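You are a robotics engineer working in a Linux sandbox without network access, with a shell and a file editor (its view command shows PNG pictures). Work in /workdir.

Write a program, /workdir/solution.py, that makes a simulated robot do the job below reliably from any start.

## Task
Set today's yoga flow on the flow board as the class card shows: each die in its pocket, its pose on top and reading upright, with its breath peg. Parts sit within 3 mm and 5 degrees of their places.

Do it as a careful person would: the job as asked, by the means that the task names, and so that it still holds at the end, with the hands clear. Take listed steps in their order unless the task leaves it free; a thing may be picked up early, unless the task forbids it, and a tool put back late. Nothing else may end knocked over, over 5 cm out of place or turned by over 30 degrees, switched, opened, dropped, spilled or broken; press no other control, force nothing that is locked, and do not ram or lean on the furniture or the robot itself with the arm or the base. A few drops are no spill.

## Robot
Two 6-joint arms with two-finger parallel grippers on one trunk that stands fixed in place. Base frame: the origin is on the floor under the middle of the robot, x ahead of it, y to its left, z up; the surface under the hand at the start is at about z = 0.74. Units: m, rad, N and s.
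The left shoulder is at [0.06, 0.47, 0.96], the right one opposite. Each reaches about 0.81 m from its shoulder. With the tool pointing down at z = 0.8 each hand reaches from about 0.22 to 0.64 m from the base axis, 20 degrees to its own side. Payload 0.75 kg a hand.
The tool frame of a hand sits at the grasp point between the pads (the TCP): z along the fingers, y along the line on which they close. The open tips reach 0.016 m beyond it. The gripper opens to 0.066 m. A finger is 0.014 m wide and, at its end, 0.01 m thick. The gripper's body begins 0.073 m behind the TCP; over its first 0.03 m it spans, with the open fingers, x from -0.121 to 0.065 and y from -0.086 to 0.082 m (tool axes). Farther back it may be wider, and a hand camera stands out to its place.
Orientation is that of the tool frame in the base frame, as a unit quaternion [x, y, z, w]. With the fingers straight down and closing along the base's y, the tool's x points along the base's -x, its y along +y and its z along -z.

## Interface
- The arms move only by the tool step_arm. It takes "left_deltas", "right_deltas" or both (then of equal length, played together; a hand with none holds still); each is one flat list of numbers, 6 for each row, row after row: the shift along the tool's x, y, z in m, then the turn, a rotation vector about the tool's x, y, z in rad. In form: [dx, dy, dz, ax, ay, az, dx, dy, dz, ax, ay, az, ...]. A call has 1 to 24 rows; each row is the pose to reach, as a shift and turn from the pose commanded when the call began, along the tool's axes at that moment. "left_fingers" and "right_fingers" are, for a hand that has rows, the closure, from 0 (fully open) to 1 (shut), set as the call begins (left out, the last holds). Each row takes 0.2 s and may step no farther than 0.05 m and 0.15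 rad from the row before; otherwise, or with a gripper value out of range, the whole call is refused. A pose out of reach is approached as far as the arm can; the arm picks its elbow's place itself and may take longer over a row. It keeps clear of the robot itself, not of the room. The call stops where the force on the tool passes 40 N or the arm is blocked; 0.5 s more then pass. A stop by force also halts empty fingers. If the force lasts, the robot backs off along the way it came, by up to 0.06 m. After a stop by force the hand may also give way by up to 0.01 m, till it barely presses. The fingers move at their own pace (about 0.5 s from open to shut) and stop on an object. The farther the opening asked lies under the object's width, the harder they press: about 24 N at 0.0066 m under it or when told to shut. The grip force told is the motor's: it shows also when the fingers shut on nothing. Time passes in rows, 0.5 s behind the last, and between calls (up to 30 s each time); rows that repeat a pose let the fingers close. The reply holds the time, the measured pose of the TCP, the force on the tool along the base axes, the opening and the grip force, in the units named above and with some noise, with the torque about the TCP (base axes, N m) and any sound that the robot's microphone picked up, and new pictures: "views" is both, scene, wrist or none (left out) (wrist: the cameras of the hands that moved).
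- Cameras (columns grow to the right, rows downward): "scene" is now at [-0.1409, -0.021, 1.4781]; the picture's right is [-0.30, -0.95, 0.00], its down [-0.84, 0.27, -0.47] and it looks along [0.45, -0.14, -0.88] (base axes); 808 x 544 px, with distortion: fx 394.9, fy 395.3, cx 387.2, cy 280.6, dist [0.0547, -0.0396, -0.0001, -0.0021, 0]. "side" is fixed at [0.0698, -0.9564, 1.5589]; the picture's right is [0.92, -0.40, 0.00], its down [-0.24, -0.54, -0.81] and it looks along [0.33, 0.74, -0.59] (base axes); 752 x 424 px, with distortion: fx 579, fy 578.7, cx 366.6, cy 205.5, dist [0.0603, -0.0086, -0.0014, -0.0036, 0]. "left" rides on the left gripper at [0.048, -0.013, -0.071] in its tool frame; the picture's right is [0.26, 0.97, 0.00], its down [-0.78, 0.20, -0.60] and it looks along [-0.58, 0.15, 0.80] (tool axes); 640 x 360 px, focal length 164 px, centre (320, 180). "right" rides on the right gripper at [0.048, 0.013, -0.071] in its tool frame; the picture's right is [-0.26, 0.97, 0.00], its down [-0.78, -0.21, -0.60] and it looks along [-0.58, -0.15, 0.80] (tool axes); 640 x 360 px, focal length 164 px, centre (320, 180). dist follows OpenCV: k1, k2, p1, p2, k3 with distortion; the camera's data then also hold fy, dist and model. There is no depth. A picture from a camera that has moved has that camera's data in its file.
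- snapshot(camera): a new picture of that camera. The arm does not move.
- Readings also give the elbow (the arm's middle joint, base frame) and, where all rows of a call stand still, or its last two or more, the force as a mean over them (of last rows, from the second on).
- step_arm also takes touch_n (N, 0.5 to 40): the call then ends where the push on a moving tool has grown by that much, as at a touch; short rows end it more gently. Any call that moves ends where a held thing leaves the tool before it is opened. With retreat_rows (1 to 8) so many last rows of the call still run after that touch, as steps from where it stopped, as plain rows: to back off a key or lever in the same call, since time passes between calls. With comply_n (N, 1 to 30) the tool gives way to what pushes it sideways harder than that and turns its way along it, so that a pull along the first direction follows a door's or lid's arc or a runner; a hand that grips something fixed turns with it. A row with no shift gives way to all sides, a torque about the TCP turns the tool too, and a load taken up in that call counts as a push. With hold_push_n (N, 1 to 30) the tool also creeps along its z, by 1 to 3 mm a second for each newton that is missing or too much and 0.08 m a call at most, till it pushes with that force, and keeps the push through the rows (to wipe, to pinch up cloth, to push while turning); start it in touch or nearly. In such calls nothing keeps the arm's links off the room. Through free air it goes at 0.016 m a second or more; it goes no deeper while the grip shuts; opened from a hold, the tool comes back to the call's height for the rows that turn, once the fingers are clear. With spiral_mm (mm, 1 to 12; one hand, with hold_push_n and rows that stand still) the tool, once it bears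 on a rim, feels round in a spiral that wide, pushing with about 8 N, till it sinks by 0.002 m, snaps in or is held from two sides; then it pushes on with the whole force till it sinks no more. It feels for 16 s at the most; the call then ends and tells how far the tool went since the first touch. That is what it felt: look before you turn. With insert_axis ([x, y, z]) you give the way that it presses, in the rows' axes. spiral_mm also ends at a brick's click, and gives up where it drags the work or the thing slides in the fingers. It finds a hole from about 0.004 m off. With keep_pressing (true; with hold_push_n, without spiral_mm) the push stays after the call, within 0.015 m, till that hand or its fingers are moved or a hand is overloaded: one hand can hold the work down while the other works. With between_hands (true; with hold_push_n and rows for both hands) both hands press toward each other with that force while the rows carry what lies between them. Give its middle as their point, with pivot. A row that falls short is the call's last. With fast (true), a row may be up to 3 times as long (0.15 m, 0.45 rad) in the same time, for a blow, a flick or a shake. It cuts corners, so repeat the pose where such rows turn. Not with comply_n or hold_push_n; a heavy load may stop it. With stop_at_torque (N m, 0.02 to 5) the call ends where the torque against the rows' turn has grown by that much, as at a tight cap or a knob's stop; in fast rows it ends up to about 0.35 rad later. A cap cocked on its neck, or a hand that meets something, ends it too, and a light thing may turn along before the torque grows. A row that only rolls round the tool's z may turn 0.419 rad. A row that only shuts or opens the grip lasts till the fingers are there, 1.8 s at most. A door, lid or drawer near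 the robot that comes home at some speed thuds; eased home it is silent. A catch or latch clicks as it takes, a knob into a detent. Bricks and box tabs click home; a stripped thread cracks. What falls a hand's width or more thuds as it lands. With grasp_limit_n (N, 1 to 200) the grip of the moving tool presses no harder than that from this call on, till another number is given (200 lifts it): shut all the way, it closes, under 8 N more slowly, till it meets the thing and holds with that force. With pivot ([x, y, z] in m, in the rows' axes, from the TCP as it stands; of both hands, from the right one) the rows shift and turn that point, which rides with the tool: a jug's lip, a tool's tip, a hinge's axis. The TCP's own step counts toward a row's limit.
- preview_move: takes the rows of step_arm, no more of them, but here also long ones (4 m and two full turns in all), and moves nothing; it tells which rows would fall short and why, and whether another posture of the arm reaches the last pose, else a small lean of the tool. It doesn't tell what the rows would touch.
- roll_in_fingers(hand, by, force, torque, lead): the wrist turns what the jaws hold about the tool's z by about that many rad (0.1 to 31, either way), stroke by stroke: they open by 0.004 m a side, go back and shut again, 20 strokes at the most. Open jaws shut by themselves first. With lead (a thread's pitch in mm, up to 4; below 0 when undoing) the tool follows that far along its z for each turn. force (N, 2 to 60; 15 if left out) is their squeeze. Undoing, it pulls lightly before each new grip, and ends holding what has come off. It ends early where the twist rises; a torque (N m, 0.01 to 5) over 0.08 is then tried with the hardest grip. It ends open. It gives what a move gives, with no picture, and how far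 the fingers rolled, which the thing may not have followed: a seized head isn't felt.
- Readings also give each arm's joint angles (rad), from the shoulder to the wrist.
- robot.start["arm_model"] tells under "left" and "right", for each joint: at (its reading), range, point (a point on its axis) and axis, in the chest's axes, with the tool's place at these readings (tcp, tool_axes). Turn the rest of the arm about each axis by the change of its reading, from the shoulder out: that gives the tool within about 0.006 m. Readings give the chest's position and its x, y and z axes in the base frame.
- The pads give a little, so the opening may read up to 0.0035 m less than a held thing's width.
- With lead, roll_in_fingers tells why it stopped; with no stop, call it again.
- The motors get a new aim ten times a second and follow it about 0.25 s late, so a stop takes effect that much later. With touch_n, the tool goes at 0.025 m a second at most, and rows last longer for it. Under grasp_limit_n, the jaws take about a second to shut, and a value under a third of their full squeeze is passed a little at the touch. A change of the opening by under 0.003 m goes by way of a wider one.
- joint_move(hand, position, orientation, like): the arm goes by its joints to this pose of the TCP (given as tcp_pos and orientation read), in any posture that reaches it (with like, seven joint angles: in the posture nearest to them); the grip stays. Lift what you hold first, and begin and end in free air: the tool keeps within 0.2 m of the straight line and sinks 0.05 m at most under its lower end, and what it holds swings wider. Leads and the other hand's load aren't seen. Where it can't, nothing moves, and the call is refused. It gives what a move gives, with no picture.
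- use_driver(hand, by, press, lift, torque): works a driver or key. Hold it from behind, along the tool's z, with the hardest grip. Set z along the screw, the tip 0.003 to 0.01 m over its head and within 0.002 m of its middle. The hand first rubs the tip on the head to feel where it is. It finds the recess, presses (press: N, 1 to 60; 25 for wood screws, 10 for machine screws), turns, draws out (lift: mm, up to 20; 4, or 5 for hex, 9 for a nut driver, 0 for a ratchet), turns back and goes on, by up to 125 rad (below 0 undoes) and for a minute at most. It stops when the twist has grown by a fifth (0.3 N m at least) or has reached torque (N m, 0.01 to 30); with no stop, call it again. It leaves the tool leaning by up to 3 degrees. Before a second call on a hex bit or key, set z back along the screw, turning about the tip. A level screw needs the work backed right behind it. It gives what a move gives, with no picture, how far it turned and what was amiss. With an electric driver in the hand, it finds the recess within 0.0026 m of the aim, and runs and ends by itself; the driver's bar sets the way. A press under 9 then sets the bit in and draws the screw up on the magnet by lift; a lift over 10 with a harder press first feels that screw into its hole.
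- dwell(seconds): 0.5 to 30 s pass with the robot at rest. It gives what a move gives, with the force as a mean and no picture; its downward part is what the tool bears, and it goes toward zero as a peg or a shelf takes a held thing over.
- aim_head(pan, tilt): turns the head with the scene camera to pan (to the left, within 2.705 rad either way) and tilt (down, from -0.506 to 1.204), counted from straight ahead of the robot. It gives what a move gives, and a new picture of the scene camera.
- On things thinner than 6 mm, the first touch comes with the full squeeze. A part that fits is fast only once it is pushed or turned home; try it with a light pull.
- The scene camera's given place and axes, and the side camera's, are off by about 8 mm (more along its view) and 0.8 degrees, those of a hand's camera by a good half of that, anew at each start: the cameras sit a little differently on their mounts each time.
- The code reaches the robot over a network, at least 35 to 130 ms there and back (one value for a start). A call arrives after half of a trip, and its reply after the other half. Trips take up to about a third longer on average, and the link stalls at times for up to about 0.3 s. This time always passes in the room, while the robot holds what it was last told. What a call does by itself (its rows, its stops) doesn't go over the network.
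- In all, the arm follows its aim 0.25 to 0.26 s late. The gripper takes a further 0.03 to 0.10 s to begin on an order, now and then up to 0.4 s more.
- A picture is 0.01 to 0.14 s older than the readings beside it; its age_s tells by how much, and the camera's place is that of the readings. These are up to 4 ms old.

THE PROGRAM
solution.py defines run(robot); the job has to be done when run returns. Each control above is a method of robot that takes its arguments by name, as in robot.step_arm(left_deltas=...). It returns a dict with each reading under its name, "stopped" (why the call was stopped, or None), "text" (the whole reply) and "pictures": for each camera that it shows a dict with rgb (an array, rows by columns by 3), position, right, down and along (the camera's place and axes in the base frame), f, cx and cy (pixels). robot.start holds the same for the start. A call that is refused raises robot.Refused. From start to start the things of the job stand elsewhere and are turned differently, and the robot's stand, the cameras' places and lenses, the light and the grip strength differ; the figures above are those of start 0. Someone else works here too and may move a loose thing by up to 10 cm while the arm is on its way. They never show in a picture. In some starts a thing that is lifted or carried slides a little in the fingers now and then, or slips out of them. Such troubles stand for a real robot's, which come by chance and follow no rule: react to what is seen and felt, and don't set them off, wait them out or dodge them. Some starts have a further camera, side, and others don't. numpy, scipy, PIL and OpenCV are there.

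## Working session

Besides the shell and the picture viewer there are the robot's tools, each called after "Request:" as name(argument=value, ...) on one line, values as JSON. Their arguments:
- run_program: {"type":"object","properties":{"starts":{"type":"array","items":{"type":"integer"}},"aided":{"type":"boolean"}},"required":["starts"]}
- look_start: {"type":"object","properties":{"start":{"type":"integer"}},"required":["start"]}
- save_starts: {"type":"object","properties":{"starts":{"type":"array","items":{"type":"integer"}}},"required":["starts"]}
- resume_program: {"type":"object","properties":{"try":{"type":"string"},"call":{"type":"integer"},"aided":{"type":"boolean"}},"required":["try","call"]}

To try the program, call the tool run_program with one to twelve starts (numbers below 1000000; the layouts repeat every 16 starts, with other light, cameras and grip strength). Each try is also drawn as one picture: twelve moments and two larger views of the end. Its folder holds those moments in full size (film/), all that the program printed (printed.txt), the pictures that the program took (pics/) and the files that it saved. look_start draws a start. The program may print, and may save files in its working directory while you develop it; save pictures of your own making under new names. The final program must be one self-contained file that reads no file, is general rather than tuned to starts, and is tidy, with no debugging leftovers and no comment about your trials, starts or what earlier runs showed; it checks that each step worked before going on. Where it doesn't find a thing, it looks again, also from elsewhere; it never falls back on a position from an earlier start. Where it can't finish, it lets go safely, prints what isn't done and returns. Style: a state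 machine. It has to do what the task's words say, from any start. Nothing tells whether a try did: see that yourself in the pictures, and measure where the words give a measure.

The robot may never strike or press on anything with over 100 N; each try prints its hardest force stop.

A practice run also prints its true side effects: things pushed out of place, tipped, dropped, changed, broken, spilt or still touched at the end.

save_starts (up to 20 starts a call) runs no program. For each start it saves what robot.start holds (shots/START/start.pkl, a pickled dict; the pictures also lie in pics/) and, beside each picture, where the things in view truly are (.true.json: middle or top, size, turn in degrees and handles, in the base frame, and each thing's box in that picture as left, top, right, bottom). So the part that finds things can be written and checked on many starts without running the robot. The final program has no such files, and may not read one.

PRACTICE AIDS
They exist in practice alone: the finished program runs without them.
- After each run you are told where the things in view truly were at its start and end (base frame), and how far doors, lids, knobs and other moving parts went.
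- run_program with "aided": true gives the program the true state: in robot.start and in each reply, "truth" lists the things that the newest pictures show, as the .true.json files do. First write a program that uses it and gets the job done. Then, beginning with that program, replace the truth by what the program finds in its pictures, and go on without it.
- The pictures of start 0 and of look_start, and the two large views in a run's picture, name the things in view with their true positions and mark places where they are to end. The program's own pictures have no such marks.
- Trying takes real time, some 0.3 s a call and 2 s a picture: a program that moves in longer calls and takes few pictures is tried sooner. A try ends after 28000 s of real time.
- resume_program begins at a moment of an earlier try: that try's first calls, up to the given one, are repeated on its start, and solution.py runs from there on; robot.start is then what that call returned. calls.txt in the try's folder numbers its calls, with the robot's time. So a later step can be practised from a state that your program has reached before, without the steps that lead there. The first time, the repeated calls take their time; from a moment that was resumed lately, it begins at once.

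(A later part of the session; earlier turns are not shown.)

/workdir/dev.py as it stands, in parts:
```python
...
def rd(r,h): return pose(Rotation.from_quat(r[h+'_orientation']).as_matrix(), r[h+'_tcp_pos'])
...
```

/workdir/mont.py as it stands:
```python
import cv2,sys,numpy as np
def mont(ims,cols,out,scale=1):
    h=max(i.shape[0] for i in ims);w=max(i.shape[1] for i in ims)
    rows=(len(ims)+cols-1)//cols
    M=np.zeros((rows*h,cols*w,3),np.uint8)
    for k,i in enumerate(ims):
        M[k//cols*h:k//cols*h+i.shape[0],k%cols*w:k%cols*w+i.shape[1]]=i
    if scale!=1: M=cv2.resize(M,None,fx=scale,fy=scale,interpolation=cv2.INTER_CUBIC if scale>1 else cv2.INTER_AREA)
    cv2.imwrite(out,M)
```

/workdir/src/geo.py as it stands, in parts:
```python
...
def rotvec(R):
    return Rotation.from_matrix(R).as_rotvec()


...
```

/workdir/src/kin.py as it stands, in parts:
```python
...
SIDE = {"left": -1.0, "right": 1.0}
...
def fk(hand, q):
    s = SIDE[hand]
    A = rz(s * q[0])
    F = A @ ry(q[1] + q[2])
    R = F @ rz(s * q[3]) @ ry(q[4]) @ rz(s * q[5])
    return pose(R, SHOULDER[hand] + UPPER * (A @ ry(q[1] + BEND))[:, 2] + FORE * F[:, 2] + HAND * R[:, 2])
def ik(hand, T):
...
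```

```bash
cd /workdir; ls; wc -l src/*.py; cat src/head.py src/geo.py
```

```text
dev.py
exp
mont.py
pics
runs
shots
solution.py
src
start0
t1.py
t10.py
t11.py
t2.py
t3.py
t4.py
t5.py
t6.py
t7.py
t8.py
t9.py
v
   99 src/geo.py
   24 src/head.py
   45 src/kin.py
  285 src/vis.py
   16 src/vis0.py
  469 total
import base64
import zlib

import cv2
import numpy as np
from scipy.spatial.transform import Rotation

UP = np.array([0.0, 0.0, 1.0])
TABLE = 0.74
GREY = 100.0
SLOTS = 6
BOARD_HALF = np.array([0.215, 0.065, 0.013])
BOARD_ROUND = 0.002
BOARD_TOP = TABLE + 0.026
PITCH, POCKET_V, POCKET_HALF, HOLE_V, HOLE_RADIUS = 0.068, 0.016, 0.0205, -0.040, 0.0048
COLOURS = {"wood": (33, 12, 0.17, 0.3), "red": (357, 11, 0.4, 0.6), "orange": (23, 9, 0.6, 0.72), "yellow": (50, 9, 0.55, 0.7),
           "green": (108, 28, 0.3, 0.45), "teal": (183, 17, 0.35, 0.55), "blue": (220, 14, 0.45, 0.62), "purple": (274, 22, 0.28, 0.42)}
TIP = np.array([0.004, 0, 0.0164])
FINGER_OUTLINE = [((9.3, 0, 16.4), (-1.1, 0, 16.4), 4, 0.25, 0.75), ((-1.1, 0, 16.4), (-22.3, 6, -40), 14, 0.08, 0.9),
                  ((15.7, 18.4, -20), (9.3, 0, 16.4), 12, 0.1, 0.92)]
FINGER_PIECES = [
    [(9.3, 0, 16.4), (-1.1, 0, 16.4), (-22.3, 6, -40), (18.8, 5.7, -36), (15.7, 18.4, -20), (-14, 18.4, -20), (19, 24, -34), (-22, 26, -42)],
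    [(x, y, z) for x, z in ((18.8, -36), (24, -44), (25.5, -49), (24, -54), (19, -57.5), (-19, -57.5), (-25, -52), (-25, -45)) for y in (6.5, 27)],
    [(x, y, z) for x in (-19, 19) for y in (7.7, 27) for z in (-57, -72)]]


# ---------------------------------------------------------------- geometry

def rx(a):
    c, s = np.cos(a), np.sin(a)
    return np.array([[1.0, 0, 0], [0, c, -s], [0, s, c]])


def ry(a):
    c, s = np.cos(a), np.sin(a)
    return np.array([[c, 0, s], [0, 1.0, 0], [-s, 0, c]])


def rz(a):
    c, s = np.cos(a), np.sin(a)
    return np.array([[c, -s, 0], [s, c, 0], [0, 0, 1.0]])


def rot(v):
    return cv2.Rodrigues(np.array(v, float))[0]


def rotvec(R):
    return Rotation.from_matrix(R).as_rotvec()


def pose(R=np.eye(3), p=(0, 0, 0)):
    T = np.eye(4)
    T[:3, :3], T[:3, 3] = R, p
    return T


def inv(T):
    return pose(T[:3, :3].T, -T[:3, :3].T @ T[:3, 3])


def apply(T, X):
    return X @ T[:3, :3].T + T[:3, 3]


def twist(x):
    return pose(rot(x[3:]), x[:3])


def untwist(T):
    return np.r_[T[:3, 3], rotvec(T[:3, :3])]


def unit(v):
    return v / (np.linalg.norm(v, axis=-1, keepdims=True) + 1e-12)


def grid(*axes):
    return np.stack(np.meshgrid(*axes, indexing="ij"), -1).reshape(-1, len(axes))


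def heading(v):
    return np.arctan2(v[1], v[0])


def wrap(angle, period=2 * np.pi):
    return (angle + period / 2) % period - period / 2


def tool(p, yaw=0.0, tilt=0.0):
    """Tool pose with the fingers down, leaning out toward `yaw` by `tilt` (the camera's side goes down)."""
    return pose(rz(yaw) @ ry(np.pi - tilt), p)


# ---------------------------------------------------------------- arm kinematics

SIDE = {"left": -1.0, "right": 1.0}
SHOULDER = {"left": np.array([0.06, 0.47, 0.96]), "right": np.array([0.06, -0.47, 0.96])}
UPPER, BEND, FORE, HAND = 0.30585, 0.19595, 0.300, 0.1997
Q_LOW = np.array([-3.054, -1.815, 0.035, -3.054, -1.833, -3.054])
Q_HIGH = np.array([3.054, 1.222, 3.107, 3.054, 2.199, 3.054])


def fk(hand, q):
    s = SIDE[hand]
    A = rz(s * q[0])
    F = A @ ry(q[1] + q[2])
    R = F @ rz(s * q[3]) @ ry(q[4]) @ rz(s * q[5])
    return pose(R, SHOULDER[hand] + UPPER * (A @ ry(q[1] + BEND))[:, 2] + FORE * F[:, 2] + HAND * R[:, 2])


def ik(hand, T):
    """Joint angles with the elbow up and the wrist bent down, or None out of reach."""
    s = SIDE[hand]
    w = T[:3, 3] - HAND * T[:3, 2] - SHOULDER[hand]
    cosine = (w @ w - UPPER ** 2 - FORE ** 2) / (2 * UPPER * FORE)
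    if abs(cosine) >= 1:
        return None
    elbow = np.arccos(cosine)
    lean = np.arctan2(np.hypot(w[0], w[1]), w[2]) - np.arctan2(FORE * np.sin(elbow), UPPER + FORE * cosine)
    M = (rz(heading(w)) @ ry(lean + elbow)).T @ T[:3, :3]
    return np.array([s * heading(w), lean - BEND, elbow + BEND, s * np.arctan2(M[1, 2], M[0, 2]),
                     np.arccos(np.clip(M[2, 2], -1, 1)), s * np.arctan2(M[2, 1], -M[2, 0])])
```

```bash
cd /workdir; cat src/vis.py; cat dev.py; cat exp/base.py
```

```text
# ---------------------------------------------------------------- pictures and model fitting

def camera_mount(hand):
    """Nominal pose of a hand's camera in the tool frame."""
    s = SIDE[hand]
    axes = np.array([[-s * 0.2567, 0.9665, 0], [-0.7754, -s * 0.2060, -0.5970], [-0.5770, -s * 0.1533, 0.8022]]).T
    return pose(rot(rotvec(axes)), [0.048, s * 0.0128, -0.071])


def picture_pose(picture):
    axes = np.c_[picture["right"], picture["down"], picture["along"]]
    return pose(rot(rotvec(axes)), picture["position"])


def sample(image, uv):
    flat = np.clip(uv, -1e4, 1e4).reshape(-1, 1, 2).astype(np.float32)
    if not len(flat):
        return np.zeros(uv.shape[:-1] + image.shape[2:], np.float32)
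    parts = [cv2.remap(image, part, None, cv2.INTER_LINEAR, borderMode=cv2.BORDER_REPLICATE)
             for part in np.array_split(flat, len(flat) // 30000 + 1)]
    return np.concatenate(parts).reshape(uv.shape[:-1] + image.shape[2:])


def finger_points(shape, width, side):
    """Points given as (x, distance outward from the tip's face, z) in mm, placed on one finger."""
    return (np.asarray(shape) * 1e-3 + [0, width / 2, 0]) * [1, side, 1]


class View:
    """One picture as a pinhole camera at pose T; `blocked` marks what the fingers hide."""

    def __init__(self, picture, T, gain=1.0):
        rgb = np.ascontiguousarray(picture["rgb"])
        self.f = np.array([picture["f"], picture.get("fy", picture["f"])], float)
        self.c = np.array([picture["cx"], picture["cy"]], float)
        if picture.get("dist") is not None:
            K = np.array([[self.f[0], 0, self.c[0]], [0, self.f[1], self.c[1]], [0, 0, 1]])
            rgb = cv2.undistort(rgb, K, np.asarray(picture["dist"], float))
        self.rgb = cv2.GaussianBlur(rgb.astype(np.float32), (0, 0), 0.6) * np.float32(gain)
        self.T = T
        self.blocked = np.zeros(rgb.shape[:2], np.uint8)
        self.maps = {}

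    def pixels(self, Y):
        return Y[..., :2] / np.maximum(Y[..., 2:], 1e-3) * self.f + self.c

    def project(self, X):
        return self.pixels(apply(inv(self.T), X))

    def on_plane(self, uv, z):
        """Where the rays through these pixels meet the level plane at height z."""
        rays = np.concatenate([(uv - self.c) / self.f, np.ones(np.shape(uv)[:-1] + (1,))], -1) @ self.T[:3, :3].T
        return self.T[:3, 3] + rays * ((z - self.T[2, 3]) / np.minimum(rays[..., 2:], -1e-3))

    def draw(self, mask, Y):
        """Fills the outline of the convex body with corners Y (camera frame) into the mask."""
        Y = Y[Y[:, 2] > 0.004]
        if len(Y) > 2:
            hull = cv2.convexHull(np.clip(self.pixels(Y), -4000, 4000).astype(np.float32))
            cv2.fillConvexPoly(mask, np.round(hull * 4).astype(np.int32), 1, shift=2)
        return mask

    def block_fingers(self, mount, width):
        for side in (-1, 1):
            for piece in FINGER_PIECES:
                self.draw(self.blocked, apply(inv(mount), finger_points(piece, width, side)))
        self.blocked = cv2.dilate(self.blocked, np.ones((3, 3), np.uint8))

    def clear(self, uv, mask=None):
        """Which pixels lie in the picture and are not hidden."""
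        mask = self.blocked if mask is None else mask
        h, w = mask.shape
        u, v = np.round(np.clip(np.moveaxis(uv, -1, 0), -9, 9999)).astype(int)
        return (u > 0) & (u < w - 1) & (v > 0) & (v < h - 1) & (mask[np.clip(v, 0, h - 1), np.clip(u, 0, w - 1)] == 0)

    def colour(self, name):
        """How much each pixel looks like that material, from 0 to 1."""
        if name not in self.maps:
            if "hsv" not in self.maps:
                self.maps["hsv"] = cv2.cvtColor(cv2.GaussianBlur(self.rgb, (0, 0), 0.5), cv2.COLOR_RGB2HSV)
            self.maps[name] = likeness(self.maps["hsv"], name)
        return self.maps[name]


def ramp(x, low, high):
    return np.clip((x - low) / (high - low), 0, 1)


def likeness(hsv, name):
    hue, sat, value = hsv[..., 0], hsv[..., 1], hsv[..., 2]
    if name == "black":
        return ramp(value, 0.72 * GREY, 0.5 * GREY) * ramp(sat, 0.6, 0.45)
    centre, spread, pale, deep = COLOURS[name]
    off = np.abs((hue - centre + 180) % 360 - 180)
    return ramp(off, spread + 4, spread - 2) * ramp(sat, pale, deep) * ramp(value, 0.12 * GREY, 0.25 * GREY)


def image_normals(view, T, X, along, toward):
    """Pixels of edge points X and the picture's unit normals of the edges, on the side of `toward`."""
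    Y = apply(T, X)
    uv = view.pixels(Y)
    t = unit(view.pixels(Y + 1e-4 * along @ T[:3, :3].T) - uv)
    n = np.c_[-t[:, 1], t[:, 0]]
    n *= np.sign(((view.pixels(Y + 1e-4 * toward @ T[:3, :3].T) - uv) * n).sum(1))[:, None]
    return uv, n, Y[:, 2] > 0.012


def scan_lines(uv, n, reach):
    steps = np.arange(-reach - 2, reach + 2.01, 0.5)
    return steps, uv[:, None] + steps[None, :, None] * n[:, None]


def strongest(steps, strength, reach):
    """Sub-pixel place and height of the best peak of each scan line, near peaks preferred."""
    offsets = steps[1:-1]
    weighted = strength * (np.abs(offsets) <= reach + 0.01) * (1 - 0.3 * (offsets / reach) ** 2)
    i = np.clip(weighted.argmax(1), 1, len(offsets) - 2)
    rows = np.arange(len(i))
    a, b, c = strength[rows, i - 1], strength[rows, i], strength[rows, i + 1]
    shift = 0.25 * (a - c) / np.minimum(a - 2 * b + c, -1e-9)
    return offsets[i] + np.clip(shift, -0.5, 0.5), b * (np.abs(shift) < 0.5) * (weighted.max(1) > 0)


def bright_edges(view, T, X, along, bright, reach, mask, least=0.035):
    """Matches edge points to steps in brightness that rise toward `bright`."""
    uv, n, ahead = image_normals(view, T, X, along, bright)
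    steps, lines = scan_lines(uv, n, reach)
    seen = ahead & view.clear(uv, mask)
    level = sample(view.rgb, lines)[..., :2].mean(-1)
    free = view.clear(lines, mask)
    rise = (level[:, 2:] - level[:, :-2]) / (level.max(1, keepdims=True) + 10) * (free[:, 2:] & free[:, :-2])
    offset, height = strongest(steps, rise, reach)
    return X[seen], (uv + offset[:, None] * n)[seen], n[seen], ramp(height, least * 0.6, least * 2)[seen]


def colour_edges(view, T, X, along, outward, reach, mask, name):
    """Matches outline points to the places where the material `name` ends."""
    uv, n, ahead = image_normals(view, T, X, along, outward)
    steps, lines = scan_lines(uv, n, reach)
    seen = ahead & view.clear(uv, mask) & view.clear(uv + 1.5 * n, mask)
    rgb = sample(view.rgb, lines)
    member = view.colour(name)
    ends = sample(member, lines[:, 1:-1] - 1.75 * n[:, None]) - sample(member, lines[:, 1:-1] + 1.75 * n[:, None])
    change = rgb[:, 2:] - rgb[:, :-2]
    if name != "black":
        change = change - 0.7 * change.mean(-1, keepdims=True)
    free = view.clear(lines, mask)
    strength = np.linalg.norm(change, axis=-1) * ramp(ends, 0.1, 0.45) * (free[:, 2:] & free[:, :-2])
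    offset, height = strongest(steps, strength, reach)
    return X[seen], (uv + offset[:, None] * n)[seen], n[seen], ramp(height, 0.01 * GREY, 0.04 * GREY)[seen]


def joined(*matches):
    return [np.concatenate(part) for part in zip(*matches)]


def weighted(match, factor):
    return match[:3] + (match[3] * factor,)


def belief(shift, turn, axes=np.eye(3)):
    """Information matrix of a pose from its spreads (m, rad) along the given axes."""
    A = np.kron(np.eye(2), axes)
    return A @ np.diag(1 / np.r_[np.broadcast_to(shift, 3), np.broadcast_to(turn, 3)] ** 2) @ A.T


class Fit:
    """A model's pose in the camera frame, with how well the picture bore it out."""

    def __init__(self, T, support, count, information):
        self.T, self.support, self.count, self.information = T, support, count, information


def fit_pose(view, T, match, reaches, prior, pivot, expected=None):
    """Robust least squares on the matches; `prior` ties the pose to `expected`, turning about `pivot`."""
    expected = T if expected is None else expected
    centre = pose(p=pivot)
    fit = Fit(T, 0.0, 0, prior)
    for reach in reaches:
        X, uv, n, w = match(T, reach)
        if len(X) < 6:
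            return Fit(T, 0.0, 0, prior)
        scale = max(0.5, reach / 4)
        for _ in range(4):
            Y = apply(T, X)
            r = ((view.pixels(Y) - uv) * n).sum(1)
            g = n * view.f / Y[:, 2:]
            g = np.c_[g, -(g * Y[:, :2]).sum(1) / Y[:, 2]]
            J = np.c_[g, np.cross(Y - pivot, g)]
            weight = w / (1 + (r / scale) ** 2) ** 2 / (2 * scale) ** 2
            H = J.T @ (J * weight[:, None]) + prior
            e = untwist(inv(centre) @ T @ inv(expected) @ centre)
            T = centre @ twist(-np.linalg.solve(H, J.T @ (weight * r) + prior @ e)) @ inv(centre) @ T
        good = (np.abs(r) < 0.9) & (w > 0.02)
        fit = Fit(T, good.mean(), int(good.sum()), H)
    return fit


def fit_mount(view, hand, width):
    """Pose of the camera in the tool frame, from the outline of the finger tips."""
    X, along, outward = [], [], []
    for side in (-1, 1):
        for a, b, count, first, last in FINGER_OUTLINE:
            a, b = finger_points([a, b], width, side)
            X.append(a + (b - a) * np.linspace(first, last, count)[:, None])
            along.append(np.tile(unit(b - a), (count, 1)))
            outward.append(-side * np.cross(along[-1], X[-1] - camera_mount(hand)[:3, 3]))
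    X, along, outward = np.concatenate(X), np.concatenate(along), unit(np.concatenate(outward))
    T = inv(camera_mount(hand))
    _, n, _ = image_normals(view, T, X, along, outward)
    shifts = grid(*[np.linspace(-0.012, 0.012, 21)] * 3)
    uv = view.pixels(apply(T, X) + shifts[:, None])
    level = np.log(view.rgb.mean(2) + 12)
    score = np.clip(sample(level, uv + 2 * n) - sample(level, uv - 2 * n), -0.5, 0.7).mean(1)
    T = pose(p=shifts[score.argmax()]) @ T
    fit = fit_pose(view, T, lambda T, reach: bright_edges(view, T, X, along, outward, reach, view.blocked),
                   (3, 2, 2), belief(0.01, 0.002), apply(T, TIP))
    return inv(fit.T), fit.support


# ---------------------------------------------------------------- outlines of the things

def box_creases(half, spacing):
    """Points on a box's twelve edges, with the normals of the two faces that meet there."""
    rows = []
    for k in range(3):
        i, j = (k + 1) % 3, (k + 2) % 3
        count = max(2, int(2 * half[k] / spacing))
        for t in (np.arange(count) + 0.5) / count * 2 - 1:
            for si, sj in ((1, 1), (1, -1), (-1, 1), (-1, -1)):
                a, b = si * np.eye(3)[i], sj * np.eye(3)[j]
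                rows.append([(a + b + t * np.eye(3)[k]) * half, a, b])
    return np.moveaxis(np.array(rows), 1, 0)


def rounded_outline(creases, radius, eye):
    """The part of the creases, rounded with that radius, that forms the outline seen from `eye`."""
    X, a, b = creases
    along = np.cross(a, b)
    n = unit(np.cross(along, X - eye))
    n *= np.sign((n * (a + b)).sum(1))[:, None]
    keep = ((n * a).sum(1) >= 0) & ((n * b).sum(1) >= 0)
    return (X + radius * n)[keep], along[keep], n[keep]


def board_rims():
    """Points on the rims of the pockets and holes, with the direction away from the opening."""
    rows = []
    for slot in range(SLOTS):
        for angle in np.arange(4) * np.pi / 2:
            for t in np.linspace(-0.85, 0.85, 10):
                rows.append([pocket_point(slot) + rz(angle) @ [POCKET_HALF, t * POCKET_HALF, 0], rz(angle)[:, 0], [0] * 3])
        for angle in np.arange(16) * np.pi / 8:
            rows.append([hole_point(slot) + HOLE_RADIUS * rz(angle)[:, 0], rz(angle)[:, 0], [1] * 3])
    X, away, hole = np.moveaxis(np.array(rows, float), 1, 0)
    return X, away, hole[:, 0] > 0


def pocket_point(slot):
    return np.array([(slot - 2.5) * PITCH, POCKET_V, 0])


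def hole_point(slot):
    return np.array([(slot - 2.5) * PITCH, HOLE_V, 0])


BOARD_RIMS = board_rims()
BOARD_CREASES = box_creases(BOARD_HALF - BOARD_ROUND, 0.007)
BOARD_CREASES[0] -= [0, 0, BOARD_HALF[2]]


def board_matches(view, mask):
    """The board's frame lies in the middle of its top, x from slot 1 to 6 and y toward the numbers."""
    def match(T, reach):
        eye = inv(T)[:3, 3]
        X, away, hole = BOARD_RIMS
        overhung = ((eye - X) * away).sum(1) > 0.03 * eye[2]
        along = np.cross(away, UP)
        return joined(
            bright_edges(view, T, X[overhung], along[overhung], away[overhung], reach, mask),
            weighted(bright_edges(view, T, *(part[hole & ~overhung] for part in (X, along, away)), reach, mask), 0.4),
            weighted(colour_edges(view, T, *rounded_outline(BOARD_CREASES, BOARD_ROUND, eye), reach, mask, "wood"), 0.5))
    return match
import pickle,json,glob,sys,time
from mont import mont
import os
for _m in ['head','geo','vis','see','arm','plan','job']:
    if os.path.exists(f'src/{_m}.py'): exec(compile(open(f'src/{_m}.py').read(),f'src/{_m}.py','exec'))
np.set_printoptions(precision=1,suppress=True,linewidth=200,sign=' ')
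def rd(r,h): return pose(Rotation.from_quat(r[h+'_orientation']).as_matrix(), r[h+'_tcp_pos'])
def canvas(view,z=2): return cv2.resize(np.clip(view.rgb[...,::-1],0,255).astype(np.uint8),None,fx=z,fy=z,interpolation=cv2.INTER_CUBIC)
def dots(im,uv,col,z=2,r=1):
    for u in uv:
        if np.abs(u).max()<3000: cv2.circle(im,(int((u[0]+.5)*z*8-4),int((u[1]+.5)*z*8-4)),r*8,col,-1,shift=3)
import pickle, time
LOG=[]
def rd(r,h): return pose(Rotation.from_quat(r[h+'_orientation']).as_matrix(), r[h+'_tcp_pos'])
class X:
    def __init__(s,robot):
        s.r=robot; s.last=robot.start; s.cmd={h:rd(robot.start,h) for h in SIDE}; s.n=0
    def rec(s,tag,r):
        s.last=r
        LOG.append((tag,{h:s.cmd[h].copy() for h in SIDE},{k:v for k,v in r.items()}))
        return r
    def jm(s,h,T,tag=''):
        q=ik(h,T)
        try:
            r=s.r.joint_move(hand=h,position=T[:3,3].tolist(),orientation=Rotation.from_matrix(T[:3,:3]).as_quat().tolist(),like=np.insert(q,2,0).tolist())
        except Exception as e:
            print('refused',tag,e); return None
        s.cmd[h]=T.copy(); s.rec(tag,r); s.show(h,'jm '+tag); return r
    def show(s,h,tag):
        r=s.last; M=rd(r,h); C=s.cmd[h]
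        print(tag,'t',r['t'],'err mm',np.round((M[:3,3]-C[:3,3])*1e3,1),'deg',np.round(np.degrees(rotvec(M[:3,:3]@C[:3,:3].T)),1),'F',r[h+'_force'],'w',r[h+'_width'],r['stopped'])
    def mv(s,h,T,tag='',step=0.03,hold=0,views='none',fing=None,**kw):
        D=inv(s.cmd[h])@T; v=rotvec(D[:3,:3]); p=D[:3,3]
        n=int(max(1,np.ceil(np.linalg.norm(p)/step),np.ceil(np.linalg.norm(v)/0.14)))
        rows=[np.r_[p,v]*(k+1)/n for k in range(n)]+[np.r_[p,v]]*hold
        a={h+'_deltas':np.concatenate(rows).tolist(),'views':views}
        if fing is not None: a[h+'_fingers']=fing
        r=s.r.step_arm(**a,**kw); s.cmd[h]=T.copy(); s.rec(tag,r); s.show(h,'mv '+tag); return r
    def snap(s,c,tag=''):
        return s.rec(tag,s.r.snapshot(camera=c))
    def save(s):
        pickle.dump(LOG,open('log.pkl','wb'))
```

```bash
cd /workdir; cat t11.py; cat t10.py; cat exp/e2.py
```

```text
from dev import *
F=pickle.load(open('v/field.pkl','rb'))
def jac(h,q):
    T=fk(h,q); J=[]
    for j in range(6):
        d=np.zeros(6); d[j]=1e-5; U=fk(h,q+d); J.append(np.r_[U[:3,3]-T[:3,3],rotvec(U[:3,:3]@T[:3,:3].T)]/1e-5)
    return np.array(J).T
def blocks(h,q,T):
    J=jac(h,q); R=T[:3,:3]; I=np.eye(3); Z=np.zeros((3,3)); A=rz(SIDE[h]*q[0]); p=T[:3,3]-[.45,0,.8]
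    sk=lambda p:np.array([np.cross(e,p) for e in I]).T
    U=(A@ry(q[1]+BEND))[:,2]; Fo=(A@ry(q[1]+q[2]))[:,2]; el=T[:3,3]-SHOULDER[h]-UPPER*U
    return dict(joint=J*.02, wrot=np.r_[Z,I]*.05, wpos=np.r_[I,Z]*.005, trot=np.r_[Z,R]*.02, tpos=np.r_[R,Z]*.004, brot=np.r_[sk(p),I]*.01, arot=np.r_[Z,A]*.03,apos=np.r_[A,Z]*.005,
      rotonly=np.r_[0*J[:3],J[3:]]*.03, posonly=np.r_[J[:3],0*J[3:]]*.01,
      grav=np.c_[J[:,1]*(np.sin(q[1]+BEND)+np.sin(q[1]+q[2])),J[:,2]*np.sin(q[1]+q[2]),J[:,3]*J[2,3]*5,J[:,4]*J[2,4]*5]*.01,
      gain=J*(q-[.5,.8,1,0,1.2,0])*.01, sinj=np.c_[J*np.sin(q),J*np.cos(q)]*.01,
      lin=np.c_[np.kron(p,np.r_[I,Z])*.02,np.kron(p,np.r_[Z,I])*.05])
W=np.r_[[1/.0007]*3,[1/.003]*3]
for names in [['wrot','wpos'],['joint'],['joint','wpos','tpos','trot'],['wrot','wpos','tpos','trot'],['wrot','wpos','tpos','trot','brot'],['wrot','wpos','tpos','trot','joint'],['wrot','wpos','tpos','trot','joint','brot'],['wrot','wpos','tpos','trot','joint','brot','grav'],['wrot','wpos','tpos','trot','joint','brot','gain'],['wrot','wpos','tpos','trot','joint','brot','lin'],['arot','wpos','tpos','trot','joint','brot'],['rotonly','wpos','tpos','trot','joint','brot'],['wrot','wpos','tpos','trot','joint','brot','rotonly','arot','apos'],['wpos','tpos','trot','joint','brot','sinj']]:
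    o=[]
    for (st,h),rows in F.items():
        rows=[r for r in rows if r[3]>.8 and r[4]>100]
        A=np.array([np.concatenate([blocks(h,r[0],r[1])[n] for n in names],1)*W[:,None] for r in rows]); y=np.array([np.r_[r[2][:3,3]-r[1][:3,3],rotvec(r[2][:3,:3]@r[1][:3,:3].T)]*W for r in rows]); e=[]
        for k in range(len(rows)):
            a=np.concatenate(np.delete(A,k,0)); x=np.linalg.solve(a.T@a+np.eye(a.shape[1]),a.T@np.delete(y,k,0).ravel()); e.append((A[k]@x-y[k])/W)
        e=np.array(e); o.append('%.1f/%.2f'%(np.sqrt((e[:,:3]**2).sum(1).mean())*1e3,np.degrees(np.sqrt((e[:,3:]**2).sum(1).mean()))))
    print(' '.join(o),names)
for (st,h),rows in F.items():
    e=np.array([np.r_[(r[2][:3,3]-r[1][:3,3])*1e3,np.degrees(rotvec(r[2][:3,:3]@r[1][:3,:3].T))] for r in rows if r[3]>.8]); print(st,h,len(e),e.mean(0),e.std(0))
from dev import *
def shaken(view,T,pivot,mask,span):
    eye=inv(T)[:3,3]; X,al,out=rounded_outline(BOARD_CREASES,BOARD_ROUND,eye); uv,n,ok=image_normals(view,T,X,al,out)
    W=cv2.GaussianBlur(view.colour('wood'),(0,0),2); best=[]
    C=pose(p=pivot)
    for w in grid(*[np.linspace(-span,span,7)]*3):
        Tk=C@pose(rot(w))@inv(C)@T; u=view.pixels(apply(Tk,X[ok])); c=view.clear(u,mask)
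        best.append((((sample(W,u-5*n[ok])-sample(W,u+5*n[ok]))*c).sum(),Tk))
    best.sort(key=lambda b:-b[0]); return [b[1] for b in best[:5]]
out={};ims=[]
for st in (0,2,5):
    L=pickle.load(open(f'runs/004_start{st}/log.pkl','rb')); b=[t for t in L[0][2] if t['name']=='flow board'][0]
    B=pose(rz(np.radians(b['yaw'])),b['centre'][:2]+[.766]); S=pickle.load(open(f'shots/{st}/start.pkl','rb'))
    for h in SIDE:
        v=View(S['pictures'][h],None); mount,sup=fit_mount(v,h,.066)
        px=v.rgb[:150].reshape(-1,3); ch=px/px.sum(1,keepdims=True); g=px[(np.abs(ch-1/3).max(1)<.07)&(px.mean(1)>50)]; gain=GREY/np.median(g,0)
        print(st,h,untwist(inv(camera_mount(h))@mount)*1e3,sup,gain); rows=[]
        for t,c,r in L[1:]:
            if isinstance(t,tuple) and t[1]==h and r['pictures']:
                Tt=rd(r,h); v=View(r['pictures'][h],Tt@mount,gain); v.block_fingers(mount,.066); T0=inv(v.T)@B; pv=inv(mount)[:3,3]
                f=max((fit_pose(v,T,board_matches(v,v.blocked),(10,7,5,3,2,2),belief(.008,.08),pv,T0) for T in shaken(v,T0,pv,v.blocked,.11)),key=lambda f:f.count)
                Ttrue=B@inv(f.T)@inv(mount); q=ik(h,Tt)
                e=np.r_[Ttrue[:3,3]-Tt[:3,3],rotvec(Ttrue[:3,:3]@Tt[:3,:3].T)]
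                rows.append((q,Tt,Ttrue,f.support,f.count))
                if st==2 and h=="right" or st==0 and h=="left": print('   ',e[:3]*1e3,np.degrees(e[3:]),'%.2f %d'%(f.support,f.count),np.degrees(q).round())
                if len(rows)==3:
                    im=canvas(v,1); X,uv,n,w=board_matches(v,v.blocked)(f.T,2); dots(im,v.pixels(apply(f.T,X)),(0,255,0),1); im[v.blocked>0]=im[v.blocked>0]//2+np.array([90,0,0],np.uint8); ims.append(im)
        out[st,h]=rows
pickle.dump(out,open('v/field.pkl','wb')); mont(ims[:4],2,"v/a.png",1.1)
def run(robot):
    x=X(robot); x.show=lambda *a:None; D=np.radians; rng=np.random.default_rng(int(abs(robot.start['left_tcp_pos'][0])*1e4))
    b=[t for t in robot.start['truth'] if t['name']=='flow board'][0]; print(b)
    LOG.append(('truth',None,robot.start['truth']))
    B=pose(rz(D(b['yaw'])),b['centre'][:2]+[.766])
    park=lambda h: x.jm(h,tool([0.28,-SIDE[h]*0.45,1.05]),'park')
    park('left');park('right')
    for h in SIDE:
        n=0
        while n<22:
            over=n<14
            if over:
                p=(B@[rng.uniform(-.2,.2),rng.uniform(-.05,.05),rng.uniform(.10,.17),1])[:3]
            else: p=np.array([rng.uniform(.27,.45),rng.uniform(-.3,.3)-SIDE[h]*.1,rng.uniform(.87,.95)])
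            az=np.arctan2(*(p-SHOULDER[h])[1::-1])
            T=tool(p,az+rng.uniform(-1.3,1.3),D(rng.uniform(-10,45) if over else rng.uniform(-25,45))); q=ik(h,T)
            if q is None or (q>Q_HIGH-.08).any() or (q<Q_LOW+.08).any() or q[2]<.45 or q[4]<.3 or q[4]>1.9 or abs(q[3])>1.5: continue
            n+=1
            sg=rng.choice([-1,1],6)
            if x.jm(h,fk(h,q),'go') is None: continue
            for s in (1,-1):
                x.mv(h,fk(h,q-s*sg*.035),'pre'); 
                T0=x.cmd[h]; rows=[]
                for k in range(1,7):
                    Dk=inv(T0)@fk(h,q-s*sg*.035*(1-k/6)); rows+=list(Dk[:3,3])+list(rotvec(Dk[:3,:3]))
                r=robot.step_arm(**{h+'_deltas':rows},views='wrist' if over and s==-1 else 'none'); x.cmd[h]=fk(h,q); x.rec(('edge',h,s*sg),r)
        park(h)
    # gripper portraits
    robot.aim_head(pan=0.3,tilt=0.5)
    for i,yaw in enumerate([0.3,0.3+np.pi/2,0.3-np.pi/2]):
        x.jm('left',tool([0.3,0.13,1.16],yaw,D(0)),'portrait'); x.snap('scene','portrait')
    x.jm('left',tool([0.4,0.4,1.15],0,D(45)),'fing')
    for f in (0,.25,.5,.75,1):
        x.mv('left',x.cmd['left'],'fing',hold=4,fing=f,views='wrist')
    x.save()
```

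View /workdir/start0/pics/000_scene.png

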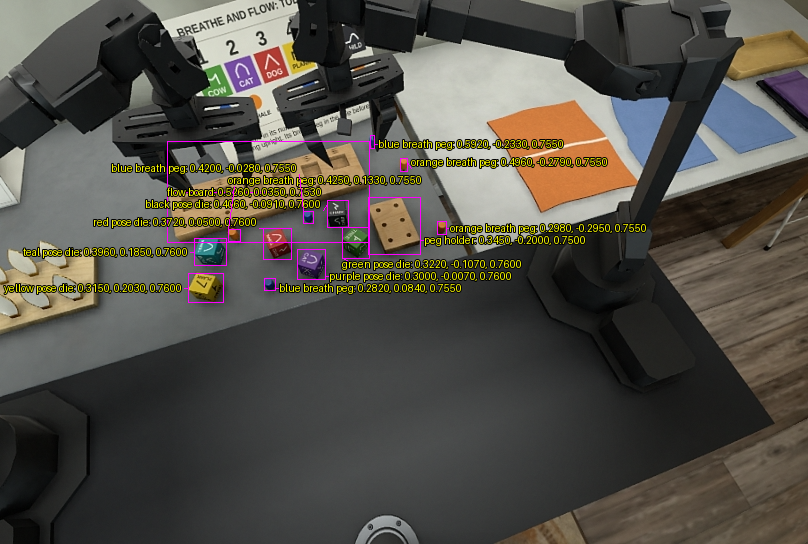

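View /workdir/start0/pics/000_side.png

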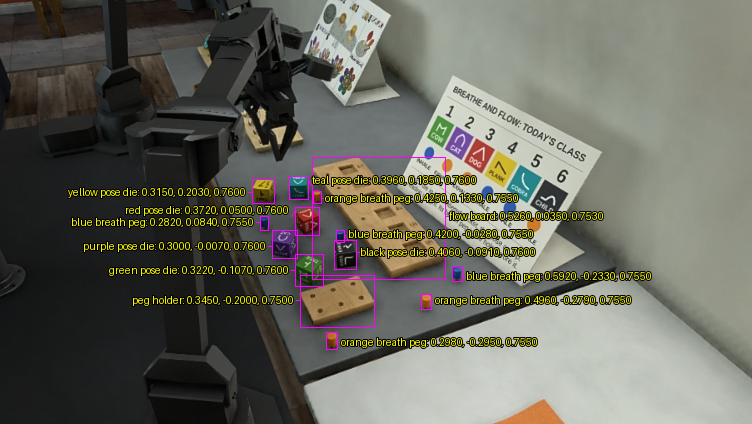

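```bash
cd /workdir; ls shots/0/pics runs runs/004_start0; python3 -c "
import json
t=json.load(open('shots/6/pics/000_scene.true.json'))
for x in (t if isinstance(t,list) else t['things']): print(x)
"; cat mont.py
```

```text
runs:
002_start4
003_start0
004_start0
004_start2
004_start5

runs/004_start0:
calls.txt
film
film.png
log.pkl
pics
printed.txt
solution.py

shots/0/pics:
000_left.json
000_left.png
000_left.true.json
000_right.json
000_right.png
000_right.true.json
000_scene.json
000_scene.png
000_scene.true.json
000_side.json
000_side.png
000_side.true.json
{'name': 'flow board', 'centre': [0.529, 0.206, 0.753], 'size': [0.43, 0.13, 0.026], 'yaw': -86.0, 'tilt': 0, 'foot_top_z': [0.74, 0.766], 'box': [350, 245, 524, 330]}
{'name': 'green pose die', 'centre': [0.34, 0.009, 0.76], 'size': [0.04, 0.04, 0.04], 'yaw': -89.0, 'tilt': 90, 'foot_top_z': [0.74, 0.78], 'box': [478, 356, 504, 387]}
{'name': 'purple pose die', 'centre': [0.365, 0.369, 0.76], 'size': [0.04, 0.04, 0.04], 'yaw': 170.0, 'tilt': 0, 'foot_top_z': [0.74, 0.78], 'box': [338, 293, 361, 320]}
{'name': 'red pose die', 'centre': [0.402, 0.112, 0.76], 'size': [0.04, 0.04, 0.04], 'yaw': -167.0, 'tilt': 90, 'foot_top_z': [0.74, 0.78], 'box': [444, 319, 464, 345]}
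{'name': 'yellow pose die', 'centre': [0.279, 0.304, 0.76], 'size': [0.04, 0.04, 0.04], 'yaw': -161.0, 'tilt': 0, 'foot_top_z': [0.74, 0.78], 'box': [345, 330, 367, 356]}
{'name': 'teal pose die', 'centre': [0.287, 0.184, 0.76], 'size': [0.04, 0.04, 0.04], 'yaw': -7.0, 'tilt': 90, 'foot_top_z': [0.74, 0.78], 'box': [393, 345, 419, 375]}
{'name': 'black pose die', 'centre': [0.4, 0.049, 0.76], 'size': [0.04, 0.04, 0.04], 'yaw': 7.0, 'tilt': 90, 'foot_top_z': [0.74, 0.78], 'box': [469, 329, 492, 357]}
{'name': 'blue breath peg', 'centre': [0.342, 0.06, 0.755], 'size': [0.018, 0.018, 0.031], 'yaw': 151.0, 'tilt': 0, 'foot_top_z': [0.74, 0.771], 'box': [464, 356, 473, 368]}
{'name': 'orange breath peg', 'centre': [0.302, 0.125, 0.755], 'size': [0.018, 0.018, 0.031], 'yaw': 41.0, 'tilt': 0, 'foot_top_z': [0.74, 0.771], 'box': [429, 359, 438, 371]}
{'name': 'orange breath peg', 'centre': [0.394, -0.159, 0.749], 'size': [0.018, 0.018, 0.031], 'yaw': -35.0, 'tilt': 90, 'foot_top_z': [0.736, 0.761], 'box': [569, 378, 585, 393]}
{'name': 'blue breath peg', 'centre': [0.372, 0.168, 0.755], 'size': [0.018, 0.018, 0.031], 'yaw': -177.0, 'tilt': 0, 'foot_top_z': [0.74, 0.771], 'box': [423, 328, 431, 340]}
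{'name': 'blue breath peg', 'centre': [0.289, 0.032, 0.755], 'size': [0.018, 0.018, 0.031], 'yaw': -168.0, 'tilt': 0, 'foot_top_z': [0.74, 0.771], 'box': [468, 381, 478, 393]}
{'name': 'orange breath peg', 'centre': [0.445, -0.045, 0.755], 'size': [0.018, 0.018, 0.031], 'yaw': -116.0, 'tilt': 0, 'foot_top_z': [0.74, 0.771], 'box': [521, 337, 532, 349]}
{'name': 'peg holder', 'centre': [0.459, -0.134, 0.75], 'size': [0.08, 0.124, 0.02], 'yaw': -124.0, 'tilt': 0, 'foot_top_z': [0.74, 0.76], 'box': [534, 328, 604, 384]}
{'name': 'white petal', 'centre': [0.38, 0.539, 0.784], 'size': [0.036, 0.021, 0.077], 'yaw': -90.0, 'tilt': 2, 'foot_top_z': [0.745, 0.823], 'box': [287, 261, 300, 286]}
{'name': 'white petal', 'centre': [0.465, 0.567, 0.784], 'size': [0.036, 0.021, 0.077], 'yaw': -90.0, 'tilt': 2, 'foot_top_z': [0.745, 0.823], 'box': [297, 237, 309, 262]}
import cv2,sys,numpy as np
def mont(ims,cols,out,scale=1):
    h=max(i.shape[0] for i in ims);w=max(i.shape[1] for i in ims)
    rows=(len(ims)+cols-1)//cols
    M=np.zeros((rows*h,cols*w,3),np.uint8)
    for k,i in enumerate(ims):
        M[k//cols*h:k//cols*h+i.shape[0],k%cols*w:k%cols*w+i.shape[1]]=i
    if scale!=1: M=cv2.resize(M,None,fx=scale,fy=scale,interpolation=cv2.INTER_CUBIC if scale>1 else cv2.INTER_AREA)
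    cv2.imwrite(out,M)
```

```bash
cd /workdir; cat > t12.py <<'E'
from dev import *
np.set_printoptions(precision=2)
def jac(h,q):
    T=fk(h,q); J=[]
    for j in range(6):
        d=np.zeros(6); d[j]=1e-5; U=fk(h,q+d); J.append(np.r_[U[:3,3]-T[:3,3],rotvec(U[:3,:3]@T[:3,:3].T)]/1e-5)
    return np.array(J).T
for st in (0,2,5):
    L=pickle.load(open(f'runs/004_start{st}/log.pkl','rb'))
    for h in SIDE:
        E=[];Tq=[]
        for t,c,r in L[1:]:
            if isinstance(t,tuple) and t[1]==h:
                q=ik(h,rd(r,h)); qc=ik(h,c[h]); tau=jac(h,q).T@np.r_[r[h+'_force'],r[h+'_moment']]
                E.append(qc-q); Tq.append(tau)
        E=np.array(E);Tq=np.array(Tq)
        dE=E[::2]-E[1::2]; dT=Tq[::2]-Tq[1::2]
        print(st,h,'k',(dE*dT).sum(0)/(dE*dE).sum(0),'|dtau|/2',np.abs(dT).mean(0)/2,'mean tau',Tq.mean(0))
print(L[5][2]['text'])
for t,c,r in L[3:9]: print(t,r['t'],r['left_force'],r['left_moment'])
E
python3 t12.py; head -20 runs/004_start0/calls.txt | cut -c1-200
```

```text
0 left k [ -22.42   -5.15 -103.12  -16.89  -67.1    -7.04] |dtau|/2 [ 0.27  0.42  0.76  0.1   0.57  0.04] mean tau [-0.06  0.1  -0.06 -0.01 -0.11  0.01]
0 right k [ -6.34 -19.66 -67.82  -8.21  53.73  -4.67] |dtau|/2 [ 0.18  0.45  0.56  0.07  0.39  0.03] mean tau [-0.03  0.08 -0.07 -0.   -0.12 -0.  ]
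2 left k [ -6.69 -13.03 -92.1   -2.62  -7.3   -4.67] |dtau|/2 [ 0.18  0.45  0.75  0.06  0.52  0.03] mean tau [ 0.04  0.13 -0.04  0.01 -0.12 -0.  ]
2 right k [-13.71 -25.86 -62.1    3.04 -16.37  -3.41] |dtau|/2 [ 0.23  0.45  0.55  0.09  0.45  0.02] mean tau [-0.11  0.22  0.03 -0.03 -0.1  -0.  ]
5 left k [-45.94 -14.84 -89.03  -5.89 -48.28  -4.91] |dtau|/2 [ 0.29  0.38  0.77  0.06  0.53  0.04] mean tau [-0.02  0.19  0.09 -0.01 -0.02 -0.  ]
5 right k [-13.3  -15.99 -88.34 -16.21 -37.65  -5.44] |dtau|/2 [ 0.25  0.38  0.74  0.08  0.54  0.03] mean tau [ 0.01  0.14  0.06  0.02 -0.03  0.  ]
t: 8.3
left_tcp_pos: [0.5068, -0.0314, 0.8821]
left_orientation: [0.565, 0.786, -0.157, 0.195]
left_force: [5.8, -5.0, -0.4]
left_moment: [0.03, 0.01, 0.03]
left_width: 0.0661
left_gripper_force: 0.1
left_joint angles: [0.77, 1.018, 0.0, 0.588, 0.278, 1.107, -0.548]
left_elbow: [0.2648, 0.271, 1.0665]
right_tcp_pos: [0.2803, -0.4494, 1.0471]
right_orientation: [-0.001, 1.0, -0.001, -0.006]
right_force: [1.3, 0.8, 0.5]
right_moment: [0.0, -0.02, -0.07]
right_width: 0.0659
right_gripper_force: 0.0
right_joint angles: [0.093, -0.447, 0.0, 2.049, 0.0, 1.552, 0.091]
right_elbow: [-0.0155, -0.4782, 1.2568]
left joints allow a turn about the tool's z of: [2.443, -3.491]
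chest position: [-0.0001, 0.0001, 0.9599]
chest axes: [[1.0, 0.0, 0.0], [0.0, 1.0, 0.0], [0.0, 0.0, 1.0]]
head pan, tilt: [-0.19, 1.096]
go 5.8 [-4.4, 4.7, -0.6] [0.05, 0.03, 0.05]
pre 6.5 [-5.3, 5.4, -0.2] [-0.03, -0.05, -0.04]
('edge', 'left', array([ 1, -1,  1, -1, -1, -1])) 8.3 [5.8, -5.0, -0.4] [0.03, 0.01, 0.03]
pre 9.1 [5.4, -6.0, -0.4] [0.06, 0.02, 0.03]
('edge', 'left', array([-1,  1, -1,  1,  1,  1])) 10.8 [-5.2, 5.5, -0.3] [0.0, -0.07, -0.06]
go 12.4 [3.0, -3.7, -0.2] [0.03, 0.06, -0.02]
1 1.9 s joint_move
2 3.8 s joint_move
3 6.2 s joint_move
4 7.2 s step_arm
5 8.9 s step_arm
6 9.9 s step_arm
7 11.7 s step_arm
8 13.2 s joint_move
9 13.9 s step_arm
10 15.7 s step_arm
11 16.6 s step_arm
12 18.3 s step_arm
13 20.9 s joint_move
14 21.7 s step_arm
15 23.5 s step_arm
16 24.2 s step_arm
17 26.0 s step_arm
18 28.4 s joint_move
19 29.4 s step_arm
20 31.1 s step_arm
```

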